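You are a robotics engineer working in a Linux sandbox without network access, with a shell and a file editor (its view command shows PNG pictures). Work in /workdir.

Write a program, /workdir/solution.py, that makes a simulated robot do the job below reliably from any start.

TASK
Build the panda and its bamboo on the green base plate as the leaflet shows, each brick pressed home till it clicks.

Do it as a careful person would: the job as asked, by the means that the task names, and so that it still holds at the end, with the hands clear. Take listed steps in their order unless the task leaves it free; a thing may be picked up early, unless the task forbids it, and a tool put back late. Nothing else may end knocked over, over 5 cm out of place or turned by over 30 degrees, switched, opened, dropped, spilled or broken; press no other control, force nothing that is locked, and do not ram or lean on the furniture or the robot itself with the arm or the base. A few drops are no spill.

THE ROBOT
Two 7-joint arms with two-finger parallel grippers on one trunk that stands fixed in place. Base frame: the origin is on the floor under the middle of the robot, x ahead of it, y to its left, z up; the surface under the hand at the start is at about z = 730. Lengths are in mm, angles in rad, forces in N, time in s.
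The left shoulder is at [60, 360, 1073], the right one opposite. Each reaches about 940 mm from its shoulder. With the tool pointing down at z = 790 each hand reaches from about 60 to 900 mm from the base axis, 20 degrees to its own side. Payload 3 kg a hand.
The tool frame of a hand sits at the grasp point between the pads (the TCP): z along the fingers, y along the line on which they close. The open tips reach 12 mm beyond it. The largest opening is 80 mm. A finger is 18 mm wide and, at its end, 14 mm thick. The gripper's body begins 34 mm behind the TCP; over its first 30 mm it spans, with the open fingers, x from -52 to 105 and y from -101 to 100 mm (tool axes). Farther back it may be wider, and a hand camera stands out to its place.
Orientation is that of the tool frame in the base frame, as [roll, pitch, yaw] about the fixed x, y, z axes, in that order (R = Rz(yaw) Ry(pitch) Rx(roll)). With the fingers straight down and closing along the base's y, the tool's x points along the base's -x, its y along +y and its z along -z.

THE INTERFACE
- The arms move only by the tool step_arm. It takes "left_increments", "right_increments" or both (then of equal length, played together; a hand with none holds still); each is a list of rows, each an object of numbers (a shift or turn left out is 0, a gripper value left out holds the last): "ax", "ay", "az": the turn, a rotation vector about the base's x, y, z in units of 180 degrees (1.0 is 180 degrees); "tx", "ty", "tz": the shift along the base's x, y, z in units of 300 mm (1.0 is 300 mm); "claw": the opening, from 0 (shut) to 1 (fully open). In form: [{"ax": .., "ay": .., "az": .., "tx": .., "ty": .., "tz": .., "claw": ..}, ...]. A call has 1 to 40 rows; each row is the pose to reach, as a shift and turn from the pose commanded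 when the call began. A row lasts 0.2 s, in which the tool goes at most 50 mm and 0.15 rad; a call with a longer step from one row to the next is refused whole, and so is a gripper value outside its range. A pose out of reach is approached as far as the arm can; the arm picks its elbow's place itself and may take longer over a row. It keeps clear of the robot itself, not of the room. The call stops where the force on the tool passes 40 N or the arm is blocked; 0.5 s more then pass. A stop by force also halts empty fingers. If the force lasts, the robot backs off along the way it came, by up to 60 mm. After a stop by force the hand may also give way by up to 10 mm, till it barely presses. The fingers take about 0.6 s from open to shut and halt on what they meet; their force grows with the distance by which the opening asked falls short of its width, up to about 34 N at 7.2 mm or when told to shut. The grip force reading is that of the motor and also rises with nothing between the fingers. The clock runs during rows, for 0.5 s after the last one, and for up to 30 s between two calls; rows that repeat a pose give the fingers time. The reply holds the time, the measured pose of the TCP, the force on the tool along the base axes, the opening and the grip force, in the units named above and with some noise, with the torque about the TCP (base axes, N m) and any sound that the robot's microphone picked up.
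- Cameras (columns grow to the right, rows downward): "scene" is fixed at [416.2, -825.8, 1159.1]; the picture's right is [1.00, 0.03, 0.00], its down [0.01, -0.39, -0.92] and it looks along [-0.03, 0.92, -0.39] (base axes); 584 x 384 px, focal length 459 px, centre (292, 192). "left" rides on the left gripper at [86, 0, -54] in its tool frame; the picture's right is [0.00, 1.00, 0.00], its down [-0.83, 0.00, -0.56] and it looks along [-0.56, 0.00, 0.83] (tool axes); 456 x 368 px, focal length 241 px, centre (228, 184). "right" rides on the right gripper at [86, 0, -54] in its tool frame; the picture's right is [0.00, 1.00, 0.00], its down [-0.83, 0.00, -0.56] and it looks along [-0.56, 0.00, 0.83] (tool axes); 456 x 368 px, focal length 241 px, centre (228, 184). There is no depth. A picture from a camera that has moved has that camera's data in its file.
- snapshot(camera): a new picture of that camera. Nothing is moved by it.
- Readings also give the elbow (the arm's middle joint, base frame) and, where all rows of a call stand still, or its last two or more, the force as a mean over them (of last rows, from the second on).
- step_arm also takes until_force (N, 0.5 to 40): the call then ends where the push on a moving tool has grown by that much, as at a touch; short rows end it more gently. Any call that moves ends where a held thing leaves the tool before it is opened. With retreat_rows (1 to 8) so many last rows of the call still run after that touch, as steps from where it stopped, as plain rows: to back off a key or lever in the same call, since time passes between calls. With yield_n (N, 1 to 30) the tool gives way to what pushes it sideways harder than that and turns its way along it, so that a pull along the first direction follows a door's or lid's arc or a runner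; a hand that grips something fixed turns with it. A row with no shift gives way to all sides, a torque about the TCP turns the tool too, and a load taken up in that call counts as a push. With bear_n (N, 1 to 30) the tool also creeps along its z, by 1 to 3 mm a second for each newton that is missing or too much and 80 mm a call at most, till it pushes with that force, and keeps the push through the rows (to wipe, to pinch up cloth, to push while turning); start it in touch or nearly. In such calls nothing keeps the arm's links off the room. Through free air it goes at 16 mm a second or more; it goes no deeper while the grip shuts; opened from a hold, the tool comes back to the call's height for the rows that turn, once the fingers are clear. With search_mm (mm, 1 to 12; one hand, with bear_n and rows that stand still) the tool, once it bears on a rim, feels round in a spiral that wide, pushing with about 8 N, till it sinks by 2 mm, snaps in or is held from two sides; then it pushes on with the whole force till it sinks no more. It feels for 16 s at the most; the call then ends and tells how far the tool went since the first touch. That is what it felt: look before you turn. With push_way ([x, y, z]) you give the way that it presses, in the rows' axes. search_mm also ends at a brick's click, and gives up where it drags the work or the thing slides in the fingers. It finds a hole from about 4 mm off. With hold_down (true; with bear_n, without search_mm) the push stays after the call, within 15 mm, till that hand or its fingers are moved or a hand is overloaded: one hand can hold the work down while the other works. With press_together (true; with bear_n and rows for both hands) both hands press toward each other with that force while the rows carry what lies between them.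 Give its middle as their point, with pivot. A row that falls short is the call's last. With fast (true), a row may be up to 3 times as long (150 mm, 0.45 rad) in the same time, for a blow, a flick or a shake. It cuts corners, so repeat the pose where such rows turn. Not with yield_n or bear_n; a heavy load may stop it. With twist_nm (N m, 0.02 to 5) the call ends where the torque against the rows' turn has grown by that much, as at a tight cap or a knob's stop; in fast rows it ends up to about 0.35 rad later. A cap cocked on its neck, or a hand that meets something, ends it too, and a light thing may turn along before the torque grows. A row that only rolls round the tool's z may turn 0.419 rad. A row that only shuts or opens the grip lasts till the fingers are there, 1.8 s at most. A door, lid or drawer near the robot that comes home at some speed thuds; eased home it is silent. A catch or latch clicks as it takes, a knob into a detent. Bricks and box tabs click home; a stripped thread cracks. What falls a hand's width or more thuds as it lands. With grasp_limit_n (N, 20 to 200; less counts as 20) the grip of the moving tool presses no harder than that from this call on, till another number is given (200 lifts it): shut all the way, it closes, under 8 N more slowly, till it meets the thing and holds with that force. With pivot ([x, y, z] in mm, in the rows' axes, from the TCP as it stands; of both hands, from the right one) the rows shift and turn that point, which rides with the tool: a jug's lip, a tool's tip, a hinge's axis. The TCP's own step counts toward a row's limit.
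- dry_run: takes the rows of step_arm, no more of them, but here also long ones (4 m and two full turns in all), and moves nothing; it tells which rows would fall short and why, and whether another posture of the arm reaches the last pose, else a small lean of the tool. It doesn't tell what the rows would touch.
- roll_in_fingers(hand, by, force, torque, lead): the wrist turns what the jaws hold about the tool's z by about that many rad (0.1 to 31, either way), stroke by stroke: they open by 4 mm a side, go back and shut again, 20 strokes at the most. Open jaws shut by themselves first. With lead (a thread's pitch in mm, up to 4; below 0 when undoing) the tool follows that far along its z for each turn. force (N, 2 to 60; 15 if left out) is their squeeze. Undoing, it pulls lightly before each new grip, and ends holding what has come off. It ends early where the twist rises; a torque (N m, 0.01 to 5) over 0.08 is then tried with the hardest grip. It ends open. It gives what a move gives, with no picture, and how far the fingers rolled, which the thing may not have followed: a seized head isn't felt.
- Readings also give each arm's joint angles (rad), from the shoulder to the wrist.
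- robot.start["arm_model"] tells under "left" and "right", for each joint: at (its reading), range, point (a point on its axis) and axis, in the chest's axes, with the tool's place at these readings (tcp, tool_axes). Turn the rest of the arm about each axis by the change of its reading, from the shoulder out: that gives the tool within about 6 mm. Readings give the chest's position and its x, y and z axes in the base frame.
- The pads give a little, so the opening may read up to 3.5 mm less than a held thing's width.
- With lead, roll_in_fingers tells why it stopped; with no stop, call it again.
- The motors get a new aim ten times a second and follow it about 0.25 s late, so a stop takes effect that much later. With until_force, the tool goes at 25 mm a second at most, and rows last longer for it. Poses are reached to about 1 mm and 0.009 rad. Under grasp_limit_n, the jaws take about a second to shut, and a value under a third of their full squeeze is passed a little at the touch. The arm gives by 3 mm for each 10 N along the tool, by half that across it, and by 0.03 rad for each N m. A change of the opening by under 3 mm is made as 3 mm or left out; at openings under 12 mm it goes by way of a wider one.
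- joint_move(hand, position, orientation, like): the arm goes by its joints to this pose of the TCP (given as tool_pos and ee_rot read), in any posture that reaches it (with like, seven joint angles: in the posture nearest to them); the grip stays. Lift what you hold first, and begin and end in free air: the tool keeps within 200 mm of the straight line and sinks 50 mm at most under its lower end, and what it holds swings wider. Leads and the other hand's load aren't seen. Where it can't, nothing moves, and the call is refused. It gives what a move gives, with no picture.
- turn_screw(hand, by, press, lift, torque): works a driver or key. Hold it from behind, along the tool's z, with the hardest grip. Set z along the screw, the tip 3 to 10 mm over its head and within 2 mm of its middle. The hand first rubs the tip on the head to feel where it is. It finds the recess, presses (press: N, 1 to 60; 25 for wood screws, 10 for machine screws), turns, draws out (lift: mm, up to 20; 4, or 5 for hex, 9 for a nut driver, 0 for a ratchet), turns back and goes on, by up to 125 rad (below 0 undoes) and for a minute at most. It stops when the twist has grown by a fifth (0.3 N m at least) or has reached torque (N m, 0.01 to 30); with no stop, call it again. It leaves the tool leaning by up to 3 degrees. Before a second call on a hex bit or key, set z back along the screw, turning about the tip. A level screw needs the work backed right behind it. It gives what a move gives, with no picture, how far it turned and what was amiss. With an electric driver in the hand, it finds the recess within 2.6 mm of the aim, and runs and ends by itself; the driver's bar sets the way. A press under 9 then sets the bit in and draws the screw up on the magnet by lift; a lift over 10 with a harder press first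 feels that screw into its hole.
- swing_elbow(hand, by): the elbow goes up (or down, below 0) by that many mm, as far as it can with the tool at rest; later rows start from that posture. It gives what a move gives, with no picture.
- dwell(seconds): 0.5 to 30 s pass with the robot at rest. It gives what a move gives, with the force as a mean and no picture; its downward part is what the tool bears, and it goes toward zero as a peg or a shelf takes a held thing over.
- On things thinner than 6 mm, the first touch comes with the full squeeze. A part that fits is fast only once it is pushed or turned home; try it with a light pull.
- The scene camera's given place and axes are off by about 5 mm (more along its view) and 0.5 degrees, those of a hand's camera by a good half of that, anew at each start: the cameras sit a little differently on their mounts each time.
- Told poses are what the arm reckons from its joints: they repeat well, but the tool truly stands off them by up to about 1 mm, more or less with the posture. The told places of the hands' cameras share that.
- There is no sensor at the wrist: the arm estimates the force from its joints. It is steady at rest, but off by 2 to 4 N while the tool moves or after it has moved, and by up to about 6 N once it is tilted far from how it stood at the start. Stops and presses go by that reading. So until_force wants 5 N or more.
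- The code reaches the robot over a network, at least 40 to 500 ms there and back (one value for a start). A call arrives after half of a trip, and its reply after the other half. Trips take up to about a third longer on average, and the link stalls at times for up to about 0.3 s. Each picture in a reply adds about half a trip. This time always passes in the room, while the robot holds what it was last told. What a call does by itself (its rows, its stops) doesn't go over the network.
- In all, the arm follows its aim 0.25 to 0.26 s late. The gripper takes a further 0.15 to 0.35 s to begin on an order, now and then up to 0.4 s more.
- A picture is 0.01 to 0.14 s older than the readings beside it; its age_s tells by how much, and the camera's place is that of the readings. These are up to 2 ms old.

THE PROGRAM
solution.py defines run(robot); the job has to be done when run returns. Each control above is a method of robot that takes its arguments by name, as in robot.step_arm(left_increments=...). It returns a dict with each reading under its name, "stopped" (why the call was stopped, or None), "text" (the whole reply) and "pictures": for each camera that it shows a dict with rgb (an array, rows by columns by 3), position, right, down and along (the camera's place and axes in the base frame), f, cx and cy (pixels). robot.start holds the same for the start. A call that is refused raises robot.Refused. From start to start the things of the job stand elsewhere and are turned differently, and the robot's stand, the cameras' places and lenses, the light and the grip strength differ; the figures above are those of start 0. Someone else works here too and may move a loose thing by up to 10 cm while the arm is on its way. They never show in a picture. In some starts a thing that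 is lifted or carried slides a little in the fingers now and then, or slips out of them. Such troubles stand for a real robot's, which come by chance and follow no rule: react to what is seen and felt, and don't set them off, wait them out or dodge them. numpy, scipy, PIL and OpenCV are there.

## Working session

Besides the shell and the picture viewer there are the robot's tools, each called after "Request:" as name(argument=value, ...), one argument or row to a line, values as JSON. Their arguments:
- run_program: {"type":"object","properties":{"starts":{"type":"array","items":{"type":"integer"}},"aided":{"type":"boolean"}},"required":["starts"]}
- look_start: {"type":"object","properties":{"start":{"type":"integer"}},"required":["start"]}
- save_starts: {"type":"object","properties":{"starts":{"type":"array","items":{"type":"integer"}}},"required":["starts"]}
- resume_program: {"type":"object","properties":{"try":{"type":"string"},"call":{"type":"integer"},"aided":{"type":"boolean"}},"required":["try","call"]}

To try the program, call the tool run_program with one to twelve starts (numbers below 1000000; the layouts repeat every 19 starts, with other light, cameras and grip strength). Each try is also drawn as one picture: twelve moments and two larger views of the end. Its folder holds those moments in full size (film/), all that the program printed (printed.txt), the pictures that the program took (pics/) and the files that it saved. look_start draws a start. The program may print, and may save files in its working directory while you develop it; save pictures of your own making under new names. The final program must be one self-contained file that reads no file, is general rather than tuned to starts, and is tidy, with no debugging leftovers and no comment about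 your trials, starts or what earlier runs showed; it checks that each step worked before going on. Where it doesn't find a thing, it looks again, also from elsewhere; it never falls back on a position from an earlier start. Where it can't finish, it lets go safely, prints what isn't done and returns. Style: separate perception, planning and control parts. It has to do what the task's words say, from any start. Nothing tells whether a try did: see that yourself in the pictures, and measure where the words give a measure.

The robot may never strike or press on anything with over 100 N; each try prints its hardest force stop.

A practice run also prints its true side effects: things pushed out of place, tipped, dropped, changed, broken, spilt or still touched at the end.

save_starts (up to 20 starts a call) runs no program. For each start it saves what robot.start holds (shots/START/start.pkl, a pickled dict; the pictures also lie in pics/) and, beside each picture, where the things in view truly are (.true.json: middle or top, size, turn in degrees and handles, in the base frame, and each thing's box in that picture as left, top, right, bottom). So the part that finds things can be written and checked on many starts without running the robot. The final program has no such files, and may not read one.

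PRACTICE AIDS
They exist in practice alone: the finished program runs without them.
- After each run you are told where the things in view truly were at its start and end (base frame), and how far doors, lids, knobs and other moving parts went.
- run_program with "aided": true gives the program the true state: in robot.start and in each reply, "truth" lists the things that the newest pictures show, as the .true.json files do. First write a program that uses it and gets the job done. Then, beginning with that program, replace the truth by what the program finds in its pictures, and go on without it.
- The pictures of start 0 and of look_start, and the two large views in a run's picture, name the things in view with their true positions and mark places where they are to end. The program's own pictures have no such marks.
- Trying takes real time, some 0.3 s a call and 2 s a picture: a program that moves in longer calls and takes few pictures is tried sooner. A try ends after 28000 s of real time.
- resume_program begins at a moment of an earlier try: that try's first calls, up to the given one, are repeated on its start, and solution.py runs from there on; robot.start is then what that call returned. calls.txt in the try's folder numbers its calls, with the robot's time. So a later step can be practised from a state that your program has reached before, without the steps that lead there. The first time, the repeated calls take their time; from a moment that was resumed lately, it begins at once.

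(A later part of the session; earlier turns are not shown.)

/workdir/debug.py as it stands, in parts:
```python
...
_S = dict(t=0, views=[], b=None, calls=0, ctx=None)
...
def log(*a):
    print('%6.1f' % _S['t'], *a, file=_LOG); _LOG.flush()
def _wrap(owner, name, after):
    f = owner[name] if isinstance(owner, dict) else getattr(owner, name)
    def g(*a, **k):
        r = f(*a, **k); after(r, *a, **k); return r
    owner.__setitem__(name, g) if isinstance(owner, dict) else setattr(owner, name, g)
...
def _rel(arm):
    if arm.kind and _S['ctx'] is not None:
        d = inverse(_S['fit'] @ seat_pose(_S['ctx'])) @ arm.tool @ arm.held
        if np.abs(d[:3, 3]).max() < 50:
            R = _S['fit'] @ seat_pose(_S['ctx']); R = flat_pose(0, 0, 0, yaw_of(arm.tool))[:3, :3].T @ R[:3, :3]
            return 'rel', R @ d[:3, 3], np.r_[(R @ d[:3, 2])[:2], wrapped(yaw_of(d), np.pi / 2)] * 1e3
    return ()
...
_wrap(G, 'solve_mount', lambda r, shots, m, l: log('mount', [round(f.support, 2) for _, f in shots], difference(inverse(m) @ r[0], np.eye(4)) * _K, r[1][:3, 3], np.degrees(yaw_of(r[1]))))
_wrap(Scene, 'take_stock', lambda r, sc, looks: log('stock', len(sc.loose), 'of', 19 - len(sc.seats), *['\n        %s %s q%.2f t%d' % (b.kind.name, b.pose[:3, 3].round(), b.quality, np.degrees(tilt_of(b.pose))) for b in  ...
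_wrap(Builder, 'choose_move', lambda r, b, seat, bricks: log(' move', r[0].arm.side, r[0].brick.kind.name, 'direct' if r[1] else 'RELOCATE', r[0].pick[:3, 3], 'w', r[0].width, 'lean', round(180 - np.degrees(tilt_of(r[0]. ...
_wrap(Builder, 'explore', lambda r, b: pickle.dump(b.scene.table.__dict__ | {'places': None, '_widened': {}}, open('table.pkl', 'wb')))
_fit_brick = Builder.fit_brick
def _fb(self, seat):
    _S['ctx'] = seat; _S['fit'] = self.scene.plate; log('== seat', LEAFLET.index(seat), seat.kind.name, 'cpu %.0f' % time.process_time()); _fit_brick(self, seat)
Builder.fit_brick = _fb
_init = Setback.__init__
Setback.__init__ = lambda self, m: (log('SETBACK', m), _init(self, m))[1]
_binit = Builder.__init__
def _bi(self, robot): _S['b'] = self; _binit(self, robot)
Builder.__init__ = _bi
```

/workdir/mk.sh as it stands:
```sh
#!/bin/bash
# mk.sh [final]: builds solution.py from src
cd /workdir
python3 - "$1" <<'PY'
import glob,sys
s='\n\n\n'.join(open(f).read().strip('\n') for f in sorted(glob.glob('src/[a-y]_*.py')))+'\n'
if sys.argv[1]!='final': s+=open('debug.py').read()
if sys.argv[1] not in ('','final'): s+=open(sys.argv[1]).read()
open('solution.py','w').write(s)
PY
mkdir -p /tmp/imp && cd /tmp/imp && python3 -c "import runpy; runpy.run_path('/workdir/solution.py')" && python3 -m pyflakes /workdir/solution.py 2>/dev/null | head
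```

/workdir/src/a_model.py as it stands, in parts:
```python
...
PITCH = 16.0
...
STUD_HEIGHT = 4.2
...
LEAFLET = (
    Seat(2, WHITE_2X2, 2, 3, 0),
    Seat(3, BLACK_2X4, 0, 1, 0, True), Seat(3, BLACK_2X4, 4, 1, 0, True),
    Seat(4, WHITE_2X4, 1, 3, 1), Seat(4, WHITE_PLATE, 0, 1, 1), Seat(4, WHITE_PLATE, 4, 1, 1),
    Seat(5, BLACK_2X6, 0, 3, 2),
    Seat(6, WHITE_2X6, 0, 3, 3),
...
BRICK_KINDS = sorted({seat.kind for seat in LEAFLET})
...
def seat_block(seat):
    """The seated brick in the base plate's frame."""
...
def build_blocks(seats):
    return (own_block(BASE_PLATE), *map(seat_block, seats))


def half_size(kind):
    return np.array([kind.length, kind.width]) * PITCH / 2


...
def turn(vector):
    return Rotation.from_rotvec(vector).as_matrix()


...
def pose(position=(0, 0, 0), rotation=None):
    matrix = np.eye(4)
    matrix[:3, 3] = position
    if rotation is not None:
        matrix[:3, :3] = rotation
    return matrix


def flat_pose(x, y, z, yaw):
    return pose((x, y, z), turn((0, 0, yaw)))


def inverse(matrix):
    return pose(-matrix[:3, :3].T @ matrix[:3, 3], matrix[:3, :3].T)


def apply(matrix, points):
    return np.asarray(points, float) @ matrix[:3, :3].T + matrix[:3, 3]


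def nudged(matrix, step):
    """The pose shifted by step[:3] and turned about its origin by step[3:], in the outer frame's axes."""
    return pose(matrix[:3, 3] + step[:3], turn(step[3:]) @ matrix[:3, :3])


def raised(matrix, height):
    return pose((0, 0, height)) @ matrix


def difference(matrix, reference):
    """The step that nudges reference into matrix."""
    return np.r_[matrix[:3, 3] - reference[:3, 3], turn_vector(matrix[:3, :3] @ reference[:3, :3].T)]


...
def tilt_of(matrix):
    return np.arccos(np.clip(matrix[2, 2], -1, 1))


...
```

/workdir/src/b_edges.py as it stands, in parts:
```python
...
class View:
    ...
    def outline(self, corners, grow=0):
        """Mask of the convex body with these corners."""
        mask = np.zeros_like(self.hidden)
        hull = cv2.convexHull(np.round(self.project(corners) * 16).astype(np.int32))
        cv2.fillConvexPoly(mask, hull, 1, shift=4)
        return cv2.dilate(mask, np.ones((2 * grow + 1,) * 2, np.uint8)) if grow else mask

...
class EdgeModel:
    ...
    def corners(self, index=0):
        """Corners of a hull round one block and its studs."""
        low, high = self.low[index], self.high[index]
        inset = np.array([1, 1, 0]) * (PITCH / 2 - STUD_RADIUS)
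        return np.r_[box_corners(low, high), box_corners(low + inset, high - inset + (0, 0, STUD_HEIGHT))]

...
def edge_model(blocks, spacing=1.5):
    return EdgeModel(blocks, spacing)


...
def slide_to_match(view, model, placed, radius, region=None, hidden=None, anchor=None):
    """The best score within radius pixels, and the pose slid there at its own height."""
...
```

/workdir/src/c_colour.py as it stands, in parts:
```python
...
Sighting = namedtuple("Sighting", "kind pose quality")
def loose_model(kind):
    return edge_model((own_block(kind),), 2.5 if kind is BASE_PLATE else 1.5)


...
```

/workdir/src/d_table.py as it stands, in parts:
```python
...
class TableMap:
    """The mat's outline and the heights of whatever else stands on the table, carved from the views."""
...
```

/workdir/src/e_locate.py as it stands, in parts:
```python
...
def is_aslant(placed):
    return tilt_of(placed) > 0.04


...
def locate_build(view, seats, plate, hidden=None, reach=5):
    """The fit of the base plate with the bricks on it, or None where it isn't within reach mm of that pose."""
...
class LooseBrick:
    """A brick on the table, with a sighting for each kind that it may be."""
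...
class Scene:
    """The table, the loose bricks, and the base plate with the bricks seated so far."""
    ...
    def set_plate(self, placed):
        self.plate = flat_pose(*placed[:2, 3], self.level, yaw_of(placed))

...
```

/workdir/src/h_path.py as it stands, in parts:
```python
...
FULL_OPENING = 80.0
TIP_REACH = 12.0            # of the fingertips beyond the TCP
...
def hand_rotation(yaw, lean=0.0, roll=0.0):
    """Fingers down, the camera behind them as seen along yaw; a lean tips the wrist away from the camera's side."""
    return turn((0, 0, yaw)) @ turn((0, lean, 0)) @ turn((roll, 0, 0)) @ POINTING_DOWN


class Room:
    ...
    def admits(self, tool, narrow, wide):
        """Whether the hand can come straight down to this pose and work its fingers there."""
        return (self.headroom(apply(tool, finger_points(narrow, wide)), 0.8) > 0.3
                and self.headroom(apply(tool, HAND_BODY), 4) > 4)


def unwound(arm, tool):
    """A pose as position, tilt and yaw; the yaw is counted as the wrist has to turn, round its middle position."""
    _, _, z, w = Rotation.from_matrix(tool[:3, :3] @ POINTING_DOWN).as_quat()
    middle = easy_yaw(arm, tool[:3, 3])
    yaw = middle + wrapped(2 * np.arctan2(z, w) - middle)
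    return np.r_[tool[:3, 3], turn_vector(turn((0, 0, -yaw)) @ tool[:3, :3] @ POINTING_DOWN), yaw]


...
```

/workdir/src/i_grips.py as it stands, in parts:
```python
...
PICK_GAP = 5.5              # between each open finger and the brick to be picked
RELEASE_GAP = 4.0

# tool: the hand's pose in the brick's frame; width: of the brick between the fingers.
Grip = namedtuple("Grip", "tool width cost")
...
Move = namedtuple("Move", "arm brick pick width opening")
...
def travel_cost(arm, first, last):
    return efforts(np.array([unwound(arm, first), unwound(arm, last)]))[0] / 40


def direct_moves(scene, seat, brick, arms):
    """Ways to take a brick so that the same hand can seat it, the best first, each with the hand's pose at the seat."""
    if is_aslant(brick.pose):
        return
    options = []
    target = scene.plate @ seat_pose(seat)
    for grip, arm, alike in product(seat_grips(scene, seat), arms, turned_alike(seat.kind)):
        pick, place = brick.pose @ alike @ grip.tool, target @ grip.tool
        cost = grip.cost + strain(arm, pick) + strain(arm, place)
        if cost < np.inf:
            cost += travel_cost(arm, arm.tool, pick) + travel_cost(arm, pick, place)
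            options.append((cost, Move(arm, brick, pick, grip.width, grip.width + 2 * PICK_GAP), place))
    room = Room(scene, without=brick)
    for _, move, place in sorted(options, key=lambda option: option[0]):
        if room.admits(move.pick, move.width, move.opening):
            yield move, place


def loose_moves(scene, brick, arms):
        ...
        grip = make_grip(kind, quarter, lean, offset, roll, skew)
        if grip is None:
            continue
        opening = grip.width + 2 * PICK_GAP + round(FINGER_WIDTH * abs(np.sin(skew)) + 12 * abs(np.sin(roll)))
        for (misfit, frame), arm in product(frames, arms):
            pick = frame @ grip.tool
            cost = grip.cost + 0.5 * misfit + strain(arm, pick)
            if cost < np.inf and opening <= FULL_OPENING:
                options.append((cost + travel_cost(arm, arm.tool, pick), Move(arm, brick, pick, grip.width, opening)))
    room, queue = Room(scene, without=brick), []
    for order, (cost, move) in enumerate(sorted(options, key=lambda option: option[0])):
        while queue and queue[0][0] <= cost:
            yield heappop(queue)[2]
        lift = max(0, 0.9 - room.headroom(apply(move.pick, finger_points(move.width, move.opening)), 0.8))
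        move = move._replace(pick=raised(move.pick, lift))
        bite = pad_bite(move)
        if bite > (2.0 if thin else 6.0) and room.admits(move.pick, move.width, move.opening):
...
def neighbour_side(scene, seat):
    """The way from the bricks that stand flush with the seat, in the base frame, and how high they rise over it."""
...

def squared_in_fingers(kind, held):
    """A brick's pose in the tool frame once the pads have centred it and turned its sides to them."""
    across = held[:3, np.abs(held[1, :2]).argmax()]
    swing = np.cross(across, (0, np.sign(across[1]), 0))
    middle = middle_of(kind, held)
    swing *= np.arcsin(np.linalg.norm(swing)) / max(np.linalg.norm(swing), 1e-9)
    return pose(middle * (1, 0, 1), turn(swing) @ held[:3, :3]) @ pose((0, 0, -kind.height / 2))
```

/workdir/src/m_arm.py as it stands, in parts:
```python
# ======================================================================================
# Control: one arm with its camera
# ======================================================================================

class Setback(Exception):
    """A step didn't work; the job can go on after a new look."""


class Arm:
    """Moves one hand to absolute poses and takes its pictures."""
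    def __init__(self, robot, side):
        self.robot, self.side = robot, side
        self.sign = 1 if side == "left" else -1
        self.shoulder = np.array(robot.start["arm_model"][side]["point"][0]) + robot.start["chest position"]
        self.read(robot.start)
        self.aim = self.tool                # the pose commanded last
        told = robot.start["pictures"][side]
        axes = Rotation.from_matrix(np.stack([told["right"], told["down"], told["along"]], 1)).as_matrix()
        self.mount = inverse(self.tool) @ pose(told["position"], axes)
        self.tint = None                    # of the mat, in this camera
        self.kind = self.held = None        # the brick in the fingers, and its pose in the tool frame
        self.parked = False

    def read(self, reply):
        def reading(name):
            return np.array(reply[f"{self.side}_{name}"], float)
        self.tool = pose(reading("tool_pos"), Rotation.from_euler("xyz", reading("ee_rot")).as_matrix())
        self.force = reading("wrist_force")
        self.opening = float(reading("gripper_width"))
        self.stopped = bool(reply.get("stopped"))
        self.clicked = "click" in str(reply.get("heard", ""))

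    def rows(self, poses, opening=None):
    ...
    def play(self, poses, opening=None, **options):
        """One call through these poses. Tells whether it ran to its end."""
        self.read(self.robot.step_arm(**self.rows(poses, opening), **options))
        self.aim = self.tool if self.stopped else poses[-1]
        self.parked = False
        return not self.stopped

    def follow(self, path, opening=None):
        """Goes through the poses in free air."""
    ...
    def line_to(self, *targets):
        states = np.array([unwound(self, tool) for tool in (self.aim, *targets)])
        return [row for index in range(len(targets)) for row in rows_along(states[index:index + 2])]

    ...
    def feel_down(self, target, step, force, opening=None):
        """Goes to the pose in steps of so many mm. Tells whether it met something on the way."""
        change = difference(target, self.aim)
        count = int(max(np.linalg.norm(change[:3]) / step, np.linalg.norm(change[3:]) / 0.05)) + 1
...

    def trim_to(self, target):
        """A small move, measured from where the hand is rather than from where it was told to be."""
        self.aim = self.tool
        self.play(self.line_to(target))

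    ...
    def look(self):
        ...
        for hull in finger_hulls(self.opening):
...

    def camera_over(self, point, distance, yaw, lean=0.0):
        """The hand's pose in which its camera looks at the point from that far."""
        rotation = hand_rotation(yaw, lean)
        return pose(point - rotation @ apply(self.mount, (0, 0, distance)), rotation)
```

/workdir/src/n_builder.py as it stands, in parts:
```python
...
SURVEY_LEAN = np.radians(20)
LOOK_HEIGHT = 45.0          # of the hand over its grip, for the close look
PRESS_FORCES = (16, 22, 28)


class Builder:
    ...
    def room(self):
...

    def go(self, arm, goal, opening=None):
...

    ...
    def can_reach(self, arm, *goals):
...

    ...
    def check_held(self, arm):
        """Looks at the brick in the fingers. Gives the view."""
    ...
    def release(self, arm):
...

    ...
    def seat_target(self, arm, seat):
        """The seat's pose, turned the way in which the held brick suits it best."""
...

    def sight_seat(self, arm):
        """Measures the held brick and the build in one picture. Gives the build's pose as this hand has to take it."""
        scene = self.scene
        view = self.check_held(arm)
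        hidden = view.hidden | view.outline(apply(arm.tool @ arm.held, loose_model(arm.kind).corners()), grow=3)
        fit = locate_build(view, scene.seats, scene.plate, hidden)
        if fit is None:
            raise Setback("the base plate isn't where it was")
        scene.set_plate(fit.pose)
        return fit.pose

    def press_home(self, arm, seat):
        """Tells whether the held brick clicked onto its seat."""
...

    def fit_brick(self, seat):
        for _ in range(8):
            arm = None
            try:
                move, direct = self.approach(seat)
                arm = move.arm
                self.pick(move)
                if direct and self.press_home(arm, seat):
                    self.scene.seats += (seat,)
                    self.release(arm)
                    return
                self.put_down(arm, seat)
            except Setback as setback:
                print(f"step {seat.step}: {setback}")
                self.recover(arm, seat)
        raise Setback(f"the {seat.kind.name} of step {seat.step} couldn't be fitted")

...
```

```bash
cd /workdir
python3 - <<'EOF'
import re
p='src/m_arm.py'; s=open(p).read()
s=s.replace('''        self.sign = 1 if side == "left" else -1
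''','''        self.sign = 1 if side == "left" else -1
        self.clicked = False                # since this was last reset
''')
s=s.replace('''        self.clicked = "click" in str(reply.get("heard", ""))
''','''        self.clicked |= "click" in str(reply.get("heard", ""))
''')
s=s.replace('''    def trim_to(self, target):''','''    def sunk(self, tool, force):
        """The pose to aim at so as to bear with this force at tool. The arm gives, and strays outward as it does."""
        inward = np.r_[self.shoulder[:2] - tool[:2, 3], 0]
        return pose((OUTWARD_STRAY * inward / np.linalg.norm(inward) - (0, 0, 1)) * force / ARM_STIFFNESS) @ tool

    def trim_to(self, target):''')
s=s.replace('''class Setback(Exception):''','''ARM_STIFFNESS = 2.3         # N for each mm that the aim lies under the hand
OUTWARD_STRAY = 0.15        # mm for each of those mm


class Setback(Exception):''')
open(p,'w').write(s)

p='src/i_grips.py'; s=open(p).read()
s=s.replace("cost += travel_cost(arm, arm.tool, pick) + travel_cost(arm, pick, place)","cost += travel_cost(arm, arm.tool, pick) + travel_cost(arm, pick, place) + CHANGE_OF_ARM * arm.parked")
s=s.replace("""                options.append((cost + travel_cost(arm, arm.tool, pick), Move(arm, brick, pick, grip.width, opening)))""","""                cost += travel_cost(arm, arm.tool, pick) + CHANGE_OF_ARM * arm.parked
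                options.append((cost, Move(arm, brick, pick, grip.width, opening)))""")
s=s.replace("RELEASE_GAP = 4.0\n","RELEASE_GAP = 4.0\nCHANGE_OF_ARM = 0.3         # costs are in units of about 8 s\n")
s=s.replace('''def squared_in_fingers(''','''def studs_under(scene, seat):
    """How many studs go into the brick on this seat."""
    block = seat_block(seat)
    studs = edge_model(build_blocks(scene.seats)).studs - (block.x, block.y, block.z)
    return int((np.abs(studs) < (block.columns * PITCH / 2, block.rows * PITCH / 2, 1)).all(1).sum())


def squared_in_fingers(''')
open(p,'w').write(s)

p='src/e_locate.py'; s=open(p).read()
s=s.replace('''# ======================================================================================
# Perception: what is known''','''def search_build(view, seats, plate, hidden=None):
    """The fit of the build anywhere in the view, or None. Of two that fit alike, the one less turned from plate."""
    model = edge_model(build_blocks(seats))
    yaws = np.arange(-np.pi / 2, np.pi / 2, 0.05) if not seats else np.arange(-np.pi, np.pi, 0.05)
    matches = [slide_to_match(view, model, plate @ flat_pose(0, 0, 0, yaw), 130, hidden=hidden) for yaw in yaws]
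    fits = []
    for _, guess in sorted(matches, key=lambda match: -match[0])[:6]:
        guess = slide_to_match(view, model, guess, 25, hidden=hidden)[1]
        fits.append(locate_build(view, seats, guess, hidden))
    return max(filter(None, fits), key=lambda fit: fit.support, default=None)


# ======================================================================================
# Perception: what is known''')
open(p,'w').write(s)

p='src/n_builder.py'; s=open(p).read()
i=s.index("    def sight_seat(self, arm):"); j=s.index("    def fit_brick(self, seat):")
s=s[:i]+'''    def find_build(self, arm):
        """Looks for the base plate anew, from higher up."""
        scene = self.scene
        for yaw, distance in product(unwound(arm, arm.tool)[6] + np.array([0, 1.2, -1.2]), (330, 420)):
            tool = arm.camera_over(scene.plate[:3, 3], distance, yaw, SURVEY_LEAN * (arm.kind is None))
            if self.room().admits(raised(tool, -30), 0, FULL_OPENING) and self.can_reach(arm, tool):
                self.go(arm, tool)
                view = arm.look()
                fit = search_build(view, scene.seats, scene.plate, arm.hidden_with_load(view))
                if fit:
                    scene.set_plate(fit.pose)
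                    return
        raise Setback("the base plate isn't to be found")

    def lower_onto(self, arm, over):
        """Brings the held brick down to just over the studs, and steers out the arm's own error."""
        arm.aim = arm.tool
        arm.follow(arm.line_to(over(None, NEIGHBOUR_GAP)))
        if arm.feel_down(over(10.5, NEIGHBOUR_GAP), 5, 7):
            raise Setback("the brick met something over its seat")
        for count, height in enumerate((9.0, 7.8, 6.7, 5.7)):
            arm.trim_to(over(height))
            if count and np.linalg.norm(difference(arm.tool @ arm.held, over(height) @ arm.held)[:2]) < 0.3:
                break

    def press_held(self, arm, seat, home):
        """Presses the held brick towards its home pose: straight, then rocking it so that each corner goes down."""
        needed = STUD_FORCE * studs_under(self.scene, seat)
        force = np.clip(needed + 9, 16, GRIP_HOLDS)
        arm.aim = arm.tool
        arm.feel_down(arm.sunk(home @ inverse(arm.held), force + 2), 1.5, force)
        if arm.clicked:
            return
        arm.aim = arm.tool
        for count, corner in enumerate(2 * ((1, 1), (-1, -1), (1, -1), (-1, 1))):
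            height = max(0.0, (arm.tool @ arm.held - home)[2, 3])
            if arm.clicked or count >= 4 and height > ENGAGED_HEIGHT:
                break
            rocked = raised(home, height) @ pose(rotation=turn(ROCK_ANGLE * np.array([*corner, 0])))
            goal = arm.sunk(rocked @ inverse(arm.held), min(needed + 8, GRIP_HOLDS - 4))
            change = difference(goal, arm.aim)
            steps = 2 + int(abs(change[2]) / 2.5)
            arm.play([nudged(arm.aim, change * i / steps) for i in range(1, steps + 1)])
        arm.play([raised(home, max(0.0, (arm.tool @ arm.held - home)[2, 3]) - 0.5) @ inverse(arm.held)] * 2)

    def press_with_fingertips(self, arm, seat, home):
        """Presses on a brick that sits on its studs with the shut fingers, end by end."""
        kind, rotation = seat.kind, arm.tool[:3, :3]
        end = half_size(kind)[0] - PITCH
        for along in (end, -end, 0.0, end, -end):
            spot = apply(home, (along, 0, kind.height + STUD_HEIGHT))
            tool = pose(spot - TIP_REACH * rotation[:, 2], rotation)
            arm.follow(arm.line_to(raised(tool, 12)), 0)
            arm.feel_down(arm.sunk(tool, TIP_FORCE + 4), 1.5, TIP_FORCE)
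            arm.follow(arm.line_to(raised(tool, 12)))
            if arm.clicked:
                break

    def seat_held(self, arm, seat):
        """Tells whether the held brick clicked onto its seat. If not, it is still held."""
        scene = self.scene
        away, rise = neighbour_side(scene, seat)
        hover, local, tries = max(22, rise + 8), None, 0

        def over(height, aside=0.0):
            shift = away * aside + (0, 0, hover - 3 if height is None else height)
            return pose(shift) @ plate @ local @ inverse(arm.held)

        for _ in range(7):
            plate = scene.plate
            options = self.seat_target(arm, seat)
            if not any(local is not None and np.allclose(local, option) for option in options):
                local = next((o for o in options if self.can_reach(arm, plate @ o @ inverse(arm.held))), None)
                if local is None:
                    return False
            if np.linalg.norm(difference(over(hover), arm.tool)[:3]) > 5:
                self.go(arm, over(hover, NEIGHBOUR_GAP))
            view = self.check_held(arm)
            fit = locate_build(view, scene.seats, plate, arm.hidden_with_load(view))
            if fit is None:
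                self.find_build(arm)
                local = None
                continue
            plate = fit.pose
            scene.set_plate(plate)
            if not any(np.allclose(local, option) for option in self.seat_target(arm, seat)):
                continue
            home = plate @ local
            arm.clicked = False
            self.lower_onto(arm, over)
            self.press_held(arm, seat, home)
            height = (arm.tool @ arm.held - home)[2, 3]
            if arm.clicked or height < ENGAGED_HEIGHT:
                self.release(arm)
                if not arm.clicked:
                    self.press_with_fingertips(arm, seat, home)
                if not arm.clicked:
                    raise Setback("the brick didn't click")
                return True
            arm.follow(arm.line_to(raised(arm.aim, hover - height)))
        return False

'''+s[j:]
s=s.replace('''                if direct and self.press_home(arm, seat):
                    self.scene.seats += (seat,)
                    self.release(arm)
                    return''','''                if direct and self.seat_held(arm, seat):
                    self.scene.seats += (seat,)
                    return''')
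s=s.replace("PRESS_FORCES = (16, 22, 28)\n",'''NEIGHBOUR_GAP = 1.2         # kept to the bricks beside a seat on the way down
ENGAGED_HEIGHT = 2.4        # a brick that comes lower over its seat has the studs in it
STUD_FORCE = 2.3            # that it takes to push one stud in
GRIP_HOLDS = 27.0           # under a harder push a brick slides in the fingers
TIP_FORCE = 30.0
ROCK_ANGLE = 0.018
''')
open(p,'w').write(s)
p='src/m_arm.py'; s=open(p).read()
s=s.replace('''    def camera_over(''','''    def hidden_with_load(self, view):
        if self.kind is None:
            return view.hidden
        return view.hidden | view.outline(apply(self.tool @ self.held, loose_model(self.kind).corners()), grow=3)

    def camera_over(''')
open(p,'w').write(s)

p='debug.py'; s=open(p).read()
s=s.replace('''def _fb(self, seat):
''','''def _state(b):
    sc = b.scene
    return dict(calls=_S['calls'], arms=[{k: getattr(a, k) for k in ('side', 'sign', 'shoulder', 'aim', 'mount', 'tint', 'parked')} for a in b.arms],
        tools=[a.tool for a in b.arms], openings=[a.opening for a in b.arms], level=sc.level, plate=sc.plate, seats=len(sc.seats),
        loose=[[(s.kind.name, s.pose, s.quality) for s in x.sightings.values()] for x in sc.loose])
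def _fb(self, seat):
    pickle.dump(_state(self), open('state%d.pkl' % LEAFLET.index(seat), 'wb'))
''')
s=s.replace("'cpu %.0f' % time.process_time())","'cpu %.0f' % time.process_time(), 'call', _S['calls'])")
s=s.replace('''Setback.__init__ = lambda self, m: (log('SETBACK', m), _init(self, m))[1]''','''def _sb(self, m):
    log('SETBACK', m); _init(self, m); _S['setbacks'] = _S.get('setbacks', 0) + 1
    if _S['setbacks'] > _S.get('limit', 4): raise SystemExit('too many setbacks')
Setback.__init__ = _sb''')
s=s.replace('''def _bi(self, robot): _S['b'] = self; _binit(self, robot)''','''class _Counted:
    def __init__(self, robot): self._r = robot
    def __getattr__(self, name):
        f = getattr(self._r, name)
        if name in ('start', 'Refused'): return f
        def g(*a, **k):
            _S['calls'] += 1; r = f(*a, **k)
            if name != 'step_arm' and r.get('heard'): log('   HEARD in', name, r['heard'])
            return r
        return g
def _bi(self, robot): _S['b'] = self; _binit(self, _Counted(robot))''')
s+='''def _played(r, arm, poses, opening=None, **k):
    if sys._getframe(2).f_code.co_name == 'press_held': log('   rock F', arm.force, *_rel(arm))
_wrap(Arm, 'play', _played)
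_wrap(G, 'search_build', lambda f, v, s, p, h=None: log(' #%d SEARCH' % v.n, f and difference(f.pose, p) * _K))
'''
s=s.replace('''*['\\n        %s %s q%.2f t%d' % (b.kind.name, b.pose[:3, 3].round(), b.quality, np.degrees(tilt_of(b.pose))) for b in sc.loose]''','''*['%s(%d %d %d q%.1f%s)' % (b.kind.name[0].upper() + b.kind.name[-9:-6] + 'p' * (b.kind.height < 9), *b.pose[:3, 3], b.quality, ' t%d' % np.degrees(tilt_of(b.pose)) if is_aslant(b.pose) else '') for b in sc.loose]''')
open(p,'w').write(s)
EOF
cat > res.py <<'EOF'
#!/usr/bin/env python3
import sys,glob,pickle,base64,zlib,subprocess
run=glob.glob(f'/workdir/runs/{sys.argv[1]}*')[0]
st=pickle.load(open(f'{run}/state{sys.argv[2]}.pkl','rb')); st['table']=pickle.load(open(f'{run}/table.pkl','rb'))
blob=base64.b64encode(zlib.compress(pickle.dumps(st))).decode()
last=sys.argv[3] if len(sys.argv)>3 else 19
open('/workdir/x_res.py','w').write(f'''
import base64
_ST = pickle.loads(zlib.decompress(base64.b64decode("{blob}")))
def _restore(self, robot):
    _S['b'] = self; _S['calls'] = _ST['calls']; self.robot = robot = _Counted(robot); self.arms = []
    for d, tool, opening in zip(_ST['arms'], _ST['tools'], _ST['openings']):
        a = Arm.__new__(Arm); a.__dict__.update(d, robot=robot, kind=None, held=None, clicked=False, tool=tool, opening=opening); self.arms.append(a)
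    sc = self.scene = Scene(); sc.level, sc.plate, sc.seats = _ST['level'], _ST['plate'], LEAFLET[:_ST['seats']]
    names = {{k.name: k for k in BRICK_KINDS}}
    sc.loose = [LooseBrick([Sighting(names[n], p, q) for n, p, q in x]) for x in _ST['loose']]
    t = sc.table = TableMap.__new__(TableMap); t.__dict__ = dict(_ST['table']); pickle.dump(_ST['table'], open('table.pkl', 'wb'))
    t.places = t.ORIGIN + t.CELL * np.dstack(np.mgrid[:t.SHAPE[0], :t.SHAPE[1]])
Builder.__init__ = _restore
Builder.explore = lambda self: None
_fb2 = Builder.fit_brick
def _fb3(self, seat):
    if LEAFLET.index(seat) >= {last}: raise SystemExit('enough')
    if LEAFLET.index(seat) >= _ST['seats']: _fb2(self, seat)
Builder.fit_brick = _fb3
''')
subprocess.run(['/workdir/mk.sh','x_res.py'])
print('try',run.split('/')[-1],'call',st['calls'])
EOF
chmod +x res.py; ./mk.sh
```

```text
(no output)
```

Request:
run_program(
  starts=[0],
)

```text
start 0: the program crashed; ended at 895 s after 636 calls; force stops 0; side effects: none; picture: runs/018_start0/film.png
truly, at the start (base frame, mm): green base plate middle [515.0, 54.0, 741.0], turned 80.0 degrees; white two-by-two brick middle [341.0, 533.0, 742.0], turned 34.0 degrees; black two-by-four brick middle [335.0, 52.0, 748.0], turned -112.0 degrees; black two-by-four brick middle [626.0, -9.0, 748.0], turned 160.0 degrees; white two-by-two building plate middle [651.0, 280.0, 739.0], turned 8.0 degrees; white two-by-two building plate middle [522.0, 477.0, 740.0], turned -57.0 degrees; white two-by-four brick middle [611.0, 463.0, 748.0], turned -60.0 degrees; black two-by-six brick middle [428.0, -160.0, 748.0], turned -89.0 degrees; white two-by-six brick middle [356.0, -230.0, 748.0], turned -91.0 degrees; white two-by-two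 brick middle [391.0, -334.0, 748.0], turned 122.0 degrees; black one-by-two brick middle [492.0, 410.0, 748.0], turned 35.0 degrees; black one-by-two brick middle [412.0, 199.0, 748.0], turned 119.0 degrees; white one-by-two brick middle [378.0, -141.0, 748.0], turned 130.0 degrees; white one-by-two brick middle [300.0, 387.0, 748.0], turned 78.0 degrees; white two-by-six brick middle [613.0, -287.0, 748.0], turned 73.0 degrees; black two-by-two brick middle [288.0, -137.0, 748.0], turned 76.0 degrees
truly, at the end (base frame, mm): green base plate middle [512.0, 51.0, 741.0], turned 81.0 degrees; white two-by-two brick middle [341.0, 533.0, 742.0], turned 34.0 degrees; black two-by-four brick middle [512.0, 51.0, 754.0], turned 171.0 degrees; black two-by-four brick middle [501.0, -12.0, 754.0], turned 171.0 degrees; white two-by-two building plate middle [517.0, -15.0, 767.0], turned -9.0 degrees; white two-by-two building plate middle [517.0, -15.0, 773.0], turned 171.0 degrees; white two-by-four brick middle [491.0, 22.0, 773.0], turned -99.0 degrees; black two-by-six brick middle [428.0, -160.0, 748.0], turned -89.0 degrees; white two-by-six brick middle [356.0, -229.0, 748.0], turned -91.0 degrees; black one-by-two brick middle [492.0, 410.0, 748.0], turned 35.0 degrees; black one-by-two brick middle [412.0, 199.0, 748.0], turned 119.0 degrees; white one-by-two brick middle [378.0, -141.0, 748.0], turned 130.0 degrees; white one-by-two brick middle [300.0, 387.0, 748.0], turned 78.0 degrees; white two-by-six brick middle [613.0, -287.0, 748.0], turned 73.0 degrees; black two-by-two brick middle [288.0, -137.0, 748.0], turned 76.0 degrees; black two-by-two brick middle [293.0, 315.0, 748.0], turned -32.0 degrees
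step 4: the left hand fell short of its aim
step 4: no white 2x2 plate could be made out
step 4: no white 2x2 plate could be made out
step 4: no white 2x2 plate could be made out
too many setbacks
```

```bash
cd /workdir; head -130 runs/018_start0/log.txt | cut -c1-190
```

```text
  50.8    feel 5 touch left [-0.35  0.01 15.6 ] F [ 1.  -0.1  0.7] w 30.4
  51.9 mount [0.74, 0.69, 0.78] [ 0.29 -0.97  1.74 -3.17 -6.3  -2.78] [514.82  54.57 736.6 ] 80.55764825757726
  73.8    feel 5 touch left [ 0.18  0.16 14.5 ] F [-1.  -1.6  1.5] w 29.6
  74.8 mount [0.76, 0.77, 0.8] [ 2.26 -1.   -1.6   4.82 -3.07 -2.57] [515.2   53.77 736.1 ] 80.30624526910691
  74.8 stock 19 of 19 G2x2(515 -351 736 q2.3) W1x2(378 -140 736 q2.3) W2x6(355 -229 736 q2.3) W2x4(610 465 736 q2.2) B2x2(288 -136 736 q2.2) W1x2(299 387 736 q2.3) B2x4(335 52 735 q2.2) B2x6
  74.8 == seat 0 white 2x2 brick cpu 24 call 45
  74.8  move right white 2x2 brick direct [ 390.58 -333.72  755.77] w 32.0 lean 0
  95.3  #14 identify white 2x2 brick ->  0.75 [ 391.66 -334.45  736.33] [ 1.08 -0.73  0.05 -0.3  -0.3  -4.83]
  99.4    feel 7 free left [-0.65  0.04  0.07] F [-0.6 -0.3  1.3] w 42.9
 101.2    fingers 0 30.8
 104.6  #15 held 0.69 [ 0.93  0.04 -0.7   0.46 -0.01 -0.44]
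 104.6  #15 build 0.81 [-0.25  0.28 -0.04 -0.71 -0.05  3.13]
 107.5    feel 7 free left [0.41 0.38 0.16] F [0.4 0.8 1.2] w 30.8 rel [-0.27 -0.46 10.66] [-3.73 -0.05 -1.1 ]
 108.5    trim rel [ 0.66 -0.18  8.75] [ 3.27  0.14 -1.1 ]
 109.5    trim rel [-1.32 -0.24  8.26] [-3.73  0.14 -1.1 ]
 110.5    trim rel [0.78 0.37 6.85] [ 3.27 -1.05 -1.1 ]
 111.5    trim rel [-0.64  0.33  5.25] [ 3.27 -1.05 -1.1 ]
 113.9    HEARD click
 113.9    feel 18.2 touch left [1.5  0.16 9.14] F [-0.3  0.6  2. ] w 30.8 rel [-0.57  0.62  0.36] [-2.73 -0.05  5.9 ]
 115.3    fingers 39.8 39.5
 116.2 == seat 1 black 2x4 brick cpu 26 call 63
 116.2  move right black 2x4 brick direct [626.47  -7.65 755.21] w 64.0 lean 0
 119.6  #16 identify black 2x4 brick ->  0.74 [626.24  -8.65 735.79] [-0.22 -1.    0.08  0.2  -0.29  3.35]
 123.4    feel 7 free left [-0.34  0.45 -0.49] F [0.1 0.5 1.8] w 74.9
 125.3    fingers 0 63.1
 127.7  #17 held 0.39 [ 0.3   0.24 -1.14 -1.44  0.01  1.49]
 127.7  #17 build 0.74 [-0.46 -0.95  0.06  0.08 -0.38  2.03]
 130.9    feel 7 free left [-0.27  0.57 -0.32] F [-1.   0.   0.8] w 63.1 rel [ 0.75 -0.33 10.18] [-3.83 -2.15 -1.66]
 132.0    trim rel [-0.01 -0.66  8.98] [-3.83 -2.15 -1.66]
 133.0    trim rel [0.29 0.8  7.67] [ 5.17 -0.15 -1.67]
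 134.0    trim rel [-0.35 -0.82  6.57] [ 5.17 -0.15  7.33]
 135.0    trim rel [0.22 0.39 5.58] [-3.83 -2.15 -1.66]
 138.1    feel 27.0 touch left [ 2.41  1.46 16.09] F [-1.2 -0.2  0.8] w 63.1 rel [-0.44  1.02  3.48] [ 0.17 -9.15 -3.68]
 140.2    rock F [ 0.4 -2.  18.4] rel [-0.45  1.13  2.49] [-10.83 -11.15  -1.56]
 141.3    rock F [-3.6 -1.1 18.8] rel [-0.73  1.08  1.47] [17.17 16.04 -1.36]
 142.6    rock F [-1.2 -3.7 18.4] rel [-0.7   1.16  1.39] [-6.83 14.04  0.26]
 143.8    rock F [ 0.6 -1.2 18.3] rel [-0.56  1.31  0.67] [ 16.17 -12.15  -0.88]
 144.9    rock F [ 0.  -2.8 17.1] rel [-0.56  1.27  0.28] [ -4.83 -19.15  -1.61]
 146.1    rock F [-4.7 -3.1 20.9] rel [-0.97  1.45  0.47] [14.17 -7.15 -3.78]
 147.3    rock F [-4.3 -5.2 20.8] rel [-0.64  1.49  0.58] [ 0.17 -3.15 -1.67]
 148.5    rock F [ 0.9  0.2 16.1] rel [-0.71  1.49  0.17] [ 19.17 -23.15  -2.15]
 149.7    rock F [ 0.5 -1.3  2.4] rel [0.12 0.31 1.48] [1.17 8.04 3.36]
 151.4    fingers 71.7 71.8
 158.3    HEARD click
 158.3    feel 30.0 touch left [ 0.8   0.99 14.94] F [-1.  0.  1.] w 0.0
 159.3 == seat 2 black 2x4 brick cpu 26 call 93
 159.3  move right black 2x4 brick direct [335.36  52.5  755.49] w 64.0 lean 0
 162.7  #18 identify black 2x4 brick ->  0.73 [335.15  51.76 735.75] [-0.21 -0.73 -0.25  0.19  0.01 -0.34]
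 166.5    feel 7 free left [-0.25 -0.36 -0.65] F [-0.2 -0.6  0.6] w 74.9
 168.4    fingers 0 63.1
 172.2  #19 held 0.60 [-0.76 -0.09 -0.49 -0.31  0.08 -0.83]
 172.2  #19 build 0.67 [-0.61 -0.81  0.32 -0.45  0.08  7.19]
 175.5    feel 7 free left [ 0.39 -0.41  0.11] F [ 0.2 -0.5  1.1] w 63.1 rel [-0.81  0.42 10.61] [-2.92  1.9  -8.54]
 176.5    trim rel [ 0.02 -0.27  9.51] [7.08 3.9  0.49]
 177.4    trim rel [-0.49 -0.28  6.71] [-1.92 -6.28  0.49]
 178.5    trim rel [-0.31 -0.31  7.21] [-1.92  1.9   0.46]
 179.4    trim rel [0.9  1.   5.91] [-1.92  1.9   0.46]
 182.6    HEARD click
 182.6    feel 27.0 touch left [ 1.28  0.15 11.82] F [-0.1  0.3  3.3] w 63.1 rel [ 1.16  0.07 -0.79] [-1.92 -0.28  0.47]
 184.0    fingers 72.1 71.8
 185.0 == seat 3 white 2x4 brick cpu 27 call 111
 190.1  move left white 2x4 brick direct [611.04 463.63 758.04] w 32.0 lean 15
 193.5  #20 identify white 2x4 brick ->  0.78 [611.63 463.16 736.47] [ 1.37 -1.85 -0.15 -0.02  0.09  2.01]
 197.3    feel 7 free left [-0.12 -0.28 -0.09] F [ 0.7 -0.1  0.3] w 43.3
 199.2    fingers 0 30.8
 202.9  #21 held 0.67 [ 1.15  0.23 -0.67  0.5  -0.14  3.13]
 202.9  #21 build 0.70 [-0.26 -1.25  1.05 -0.05  0.08  1.61]
 205.8    feel 7 free left [-0.22 -0.24 -0.84] F [ 1.5 -1.1  0.8] w 30.8 rel [-0.32  0.18  9.66] [2.5  0.22 2.13]
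 206.9    trim rel [-0.32  0.18  9.96] [2.5  0.22 2.13]
 208.0    trim rel [0.17 0.06 7.08] [-5.5  -1.89  0.71]
 211.7    HEARD click
 211.7    feel 27.0 touch left [ 1.47 -1.11 12.17] F [-0.5  1.2  1.9] w 30.8 rel [ 0.17  0.02 -0.42] [-5.5   0.22  0.13]
 213.6    fingers 39.8 39.9
 214.8 == seat 4 white 2x2 plate cpu 28 call 128
 214.8  move left white 2x2 plate direct [340.29 539.83 743.01] w 32.0 lean 0
 220.2  #22 identify white 2x2 plate -> white 2x2 brick 0.79 [340.49 533.25 730.1 ] [ 0.2  -6.58 -0.01  0.05 -0.21  1.85]
 220.2  move left white 2x2 plate RELOCATE [652.23 281.01 747.79] w 32.0 lean 11
 225.0  #23 identify white 2x2 plate ->  0.79 [649.71 280.35 734.33] [ -0.18  -1.25  -0.79 -46.57  18.42 -25.25]
 229.7    feel 7 free left [-0.38  0.52 -0.07] F [0.5 0.8 0.3] w 42.9
 231.6    fingers 0 30.8
 232.8  #24 held 0.60 [-0.93  0.15  0.43  0.5   0.05 -0.36]
 236.6  #25 held 0.69 [ 0.18  0.03 -0.18  1.11 -0.   -1.79]
 240.5    feel 5 touch left [0.04 0.95 4.32] F [-0.3  0.1  1. ] w 30.8
 242.2    fingers 39.8 39.5
 243.2  move left white 2x2 plate direct [406.11  32.96 749.  ] w 32.0 lean 0
 244.7  #26 identify white 2x2 plate ->  0.85 [404.77  32.5  736.27] [-1.34 -0.46  0.17  0.04 -0.32  2.63]
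 248.2    feel 7 free left [-0.17 -0.39 -0.27] F [ 1.2 -0.2  0. ] w 42.6
 250.1    fingers 0 30.8
 252.5  #27 held 0.62 [-0.14  0.13 -1.73 -1.34  0.01  1.91]
 252.5  #27 build 0.74 [-0.5  -0.23  0.37  0.79 -0.24  3.48]
 254.3  #28 held 0.62 [ 0.05  0.05 -0.07 -1.25  0.    1.03]
 257.4  #29 held 0.68 [-0.01 -0.05  0.08 -1.18 -0.03  0.57]
 261.3    feel 5 touch left [ 0.12 -0.28  5.69] F [1.  0.4 1.1] w 30.8
 262.6    fingers 39.8 39.9
 263.7  move left white 2x2 plate direct [406.13  31.76 749.  ] w 32.0 lean 0
 265.2  #30 identify white 2x2 plate ->  0.88 [405.98  31.32 736.28] [-0.15 -0.44  0.18 -0.02 -0.26  7.78]
 268.8    feel 7 free left [-0.58  0.18 -0.08] F [-0.8  0.4  0.8] w 42.9
 270.7    fingers 0 30.8
 273.0  #31 held 0.37 [-0.46 -0.02 -0.74  0.36 -0.   -0.29]
 273.0  #31 build 0.74 [-0.43  0.24  0.24  0.43 -0.56 -0.63]
 274.8  #32 held 0.39 [-0.15  0.1  -0.44  0.32  0.   -0.11]
 277.9  #33 held 0.42 [ 0.13 -0.05 -0.09  0.3  -0.01  0.09]
 281.7    feel 5 touch left [-0.54 -0.25  4.96] F [0.9 0.1 0.7] w 30.8
 283.3    fingers 39.8 39.9
 284.3  move left white 2x2 plate direct [405.47  31.7  749.  ] w 32.0 lean 0
 285.9  #34 identify white 2x2 plate ->  0.81 [404.62  31.49 736.25] [-0.85 -0.2   0.15 -0.05 -0.29  4.97]
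 289.6    feel 7 free left [-0.22  0.11 -0.25] F [0.8 0.  0.6] w 42.9
 291.4    fingers 0 30.8
 293.7  #35 held 0.62 [-0.45  0.18  0.25 -0.17 -0.06  0.84]
 293.7  #35 build 0.74 [ 0.08  0.08  0.7   0.74 -0.17  0.7 ]
 297.0    feel 7 free left [-0.09  0.65 -0.35] F [-0.4 -0.5  1. ] w 30.8 rel [-0.99 -0.6  10.15] [-1.66 -1.43  0.25]
 298.0    trim rel [-0.11  0.83  9.26] [-1.66  7.76 -0.75]
 298.9    trim rel [ 0.17 -0.42  6.85] [ 0.34 -1.43  0.26]
 299.9    trim rel [ 0.17 -0.42  6.85] [ 0.34 -1.43  0.26]
 300.9    trim rel [-0.22  0.84  5.95] [ 0.34 -1.43 -0.74]
 303.7    HEARD click
 303.7    feel 18.2 free left [ 1.21 -1.67  8.34] F [-2.2  0.8 17. ] w 30.8 rel [-0.36  0.76 -0.44] [ 3.34  3.76 -2.74]
 305.6    fingers 39.8 39.5
 306.6 SETBACK the left hand fell short of its aim
 307.9    fingers 49.5 49.8
 315.8 stock 14 of 15 G2x2(641 -168 736 q2.3) B1x2(411 199 736 q2.3) B2x2(289 -137 736 q2.2) B2x6(428 -160 736 q2.2) W1x2(378 -141 736 q2.2) G2x2(515 -351 736 q2.3) W2x6(355 -229 736 q2.3) W
 315.8    unreachable left [(array([520.71, 477.4 , 749.18]), 134, 2, np.float64(0.4))]
 315.8    unreachable left [(array([523.95, 473.41, 749.7 ]), 135, 7, np.float64(0.5))]
 315.8    unreachable left [(array([524.  , 472.38, 749.38]), 135, 2, np.float64(0.4))]
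 315.8    unreachable left [(array([517.42, 482.41, 748.98]), 133, 2, np.float64(0.4))]
 315.8    unreachable left [(array([521.01, 477.84, 750.89]), 134, 2, np.float64(0.4))]
 315.8    unreachable left [(array([521.08, 476.71, 750.92]), 134, 6, np.float64(0.4))]
 315.8    unreachable left [(array([517.69, 482.74, 749.9 ]), 133, 2, np.float64(0.4))]
 315.8    unreachable left [(array([524.33, 472.94, 751.89]), 135, 2, np.float64(0.5))]
 315.8    unreachable left [(array([521.15, 475.59, 750.86]), 134, 10, np.float64(0.4))]
```

```bash
cd /workdir; cat > x_q.py <<'EOF'

def run(robot):
    a = Arm(robot, 'left'); a.play(a.line_to(pose((470.3, 200.3, 950.3), hand_rotation(0.5)))); s = a.aim
    def show(n): print(n, a.aim[:3, 3], a.tool[:3, 3], Rotation.from_matrix(a.tool[:3, :3]).as_euler('xyz') * 1e3, file=_LOG)
    show('s')
    for i in range(1, 15): a.play([nudged(s, 0.25 * i * np.array([1, -0.6, -0.8, 0, 0, 0]))]); show('xyz')
    s = a.aim
    for i in range(1, 9): a.play([nudged(s, 0.0025 * i * np.array([0, 0, 0, 1, -0.6, 0.8]))]); show('rot')
    s = a.aim
    for i in range(1, 9): a.play([nudged(s, np.array([0.3 * i, 0, -3 * i, 0, 0, 0]))]); show('big')
EOF
./mk.sh x_q.py
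```

```text
(no output)
```

Request:
run_program(
  starts=[0],
  aided=true,
)

```text
start 0: the program ran to its end; ended at 32 s after 31 calls; force stops 0; side effects: none; picture: runs/019_start0/film.png
truly, at the start (base frame, mm): green base plate middle [515.0, 54.0, 741.0], turned 80.0 degrees; white two-by-two brick middle [341.0, 533.0, 742.0], turned 34.0 degrees; black two-by-four brick middle [335.0, 52.0, 748.0], turned -112.0 degrees; black two-by-four brick middle [626.0, -9.0, 748.0], turned 160.0 degrees; white two-by-two building plate middle [651.0, 280.0, 739.0], turned 8.0 degrees; white two-by-two building plate middle [522.0, 477.0, 740.0], turned -57.0 degrees; white two-by-four brick middle [611.0, 463.0, 748.0], turned -60.0 degrees; black two-by-six brick middle [428.0, -160.0, 748.0], turned -89.0 degrees; white two-by-six brick middle [356.0, -230.0, 748.0], turned -91.0 degrees; white two-by-two brick middle [391.0, -334.0, 748.0], turned 122.0 degrees; black one-by-two brick middle [492.0, 410.0, 748.0], turned 35.0 degrees; black one-by-two brick middle [412.0, 199.0, 748.0], turned 119.0 degrees; white one-by-two brick middle [378.0, -141.0, 748.0], turned 130.0 degrees; white one-by-two brick middle [300.0, 387.0, 748.0], turned 78.0 degrees; white two-by-six brick middle [613.0, -287.0, 748.0], turned 73.0 degrees; black two-by-two brick middle [288.0, -137.0, 748.0], turned 76.0 degrees
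truly, at the end (base frame, mm): green base plate middle [515.0, 54.0, 741.0], turned 80.0 degrees; white two-by-two brick middle [341.0, 533.0, 742.0], turned 34.0 degrees; black two-by-four brick middle [335.0, 52.0, 748.0], turned -112.0 degrees; black two-by-four brick middle [626.0, -9.0, 748.0], turned 160.0 degrees; white two-by-two building plate middle [651.0, 280.0, 739.0], turned 8.0 degrees; white two-by-two building plate middle [522.0, 477.0, 740.0], turned -57.0 degrees; white two-by-four brick middle [611.0, 463.0, 748.0], turned -60.0 degrees; black two-by-six brick middle [428.0, -160.0, 748.0], turned -89.0 degrees; white two-by-six brick middle [356.0, -230.0, 748.0], turned -91.0 degrees; white two-by-two brick middle [391.0, -334.0, 748.0], turned 122.0 degrees; black one-by-two brick middle [492.0, 410.0, 748.0], turned 35.0 degrees; black one-by-two brick middle [412.0, 199.0, 748.0], turned 119.0 degrees; white one-by-two brick middle [378.0, -141.0, 748.0], turned 130.0 degrees; white one-by-two brick middle [300.0, 387.0, 748.0], turned 78.0 degrees; white two-by-six brick middle [613.0, -287.0, 748.0], turned 73.0 degrees; black two-by-two brick middle [288.0, -137.0, 748.0], turned 76.0 degrees
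```

```bash
cd /workdir; cat runs/019_start0/log.txt
```

```text
s [470.3 200.3 950.3] [470.1 199.8 950.5] [ 3136.    -2. -2646.]
xyz [470.55 200.15 950.1 ] [470.2 199.9 950.4] [ 3136.    -2. -2647.]
xyz [470.8 200.  949.9] [470.3 199.9 950.4] [ 3136.    -2. -2647.]
xyz [471.05 199.85 949.7 ] [470.8 199.8 950. ] [ 3136.    -2. -2647.]
xyz [471.3 199.7 949.5] [470.7 199.7 950.1] [ 3136.    -2. -2647.]
xyz [471.55 199.55 949.3 ] [470.7 199.7 950.1] [ 3136.    -2. -2647.]
xyz [471.8 199.4 949.1] [471.9 198.7 948.8] [ 3136.    -2. -2647.]
xyz [472.05 199.25 948.9 ] [471.8 198.7 948.8] [ 3136.    -2. -2647.]
xyz [472.3 199.1 948.7] [471.8 198.7 948.8] [ 3136.    -2. -2647.]
xyz [472.55 198.95 948.5 ] [471.8 198.7 948.8] [ 3136.    -2. -2647.]
xyz [472.8 198.8 948.3] [471.8 198.7 948.8] [ 3136.    -2. -2647.]
xyz [473.05 198.65 948.1 ] [472.8 197.7 948.2] [ 3136.    -2. -2647.]
xyz [473.3 198.5 947.9] [472.7 197.8 948.2] [ 3136.    -2. -2647.]
xyz [473.55 198.35 947.7 ] [472.7 197.7 948.2] [ 3136.    -2. -2647.]
xyz [473.8 198.2 947.5] [472.7 197.8 948.2] [ 3136.    -2. -2647.]
rot [473.8 198.2 947.5] [472.7 197.8 948.2] [ 3136.    -1. -2639.]
rot [473.8 198.2 947.5] [472.6 197.8 948.2] [ 3141.19     7.   -2639.  ]
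rot [473.8 198.2 947.5] [472.6 197.8 948.2] [ 3141.19     7.   -2639.  ]
rot [473.8 198.2 947.5] [472.6 197.8 948.2] [ 3141.19     7.   -2639.  ]
rot [473.8 198.2 947.5] [472.7 197.7 948.3] [ 3133.    10. -2631.]
rot [473.8 198.2 947.5] [472.6 197.7 948.2] [ 3133.    10. -2631.]
rot [473.8 198.2 947.5] [472.4 197.7 948.1] [ 3138.    19. -2630.]
rot [473.8 198.2 947.5] [472.6 197.6 948.3] [ 3130.    23. -2630.]
big [474.1 198.2 944.5] [473.8 197.8 944.4] [ 3130.    23. -2630.]
big [474.4 198.2 941.5] [473.8 197.6 941.9] [ 3130.    23. -2630.]
big [474.7 198.2 938.5] [473.3 197.5 938.8] [ 3130.    23. -2630.]
big [475.  198.2 935.5] [474.7 197.8 936.1] [ 3130.    23. -2630.]
big [475.3 198.2 932.5] [474.4 197.8 932.9] [ 3130.    23. -2630.]
big [475.6 198.2 929.5] [474.5 197.8 929.6] [ 3130.    23. -2630.]
big [475.9 198.2 926.5] [474.8 197.6 926.9] [ 3130.    23. -2630.]
big [476.2 198.2 923.5] [475.  197.7 923.7] [ 3130.    23. -2630.]
```

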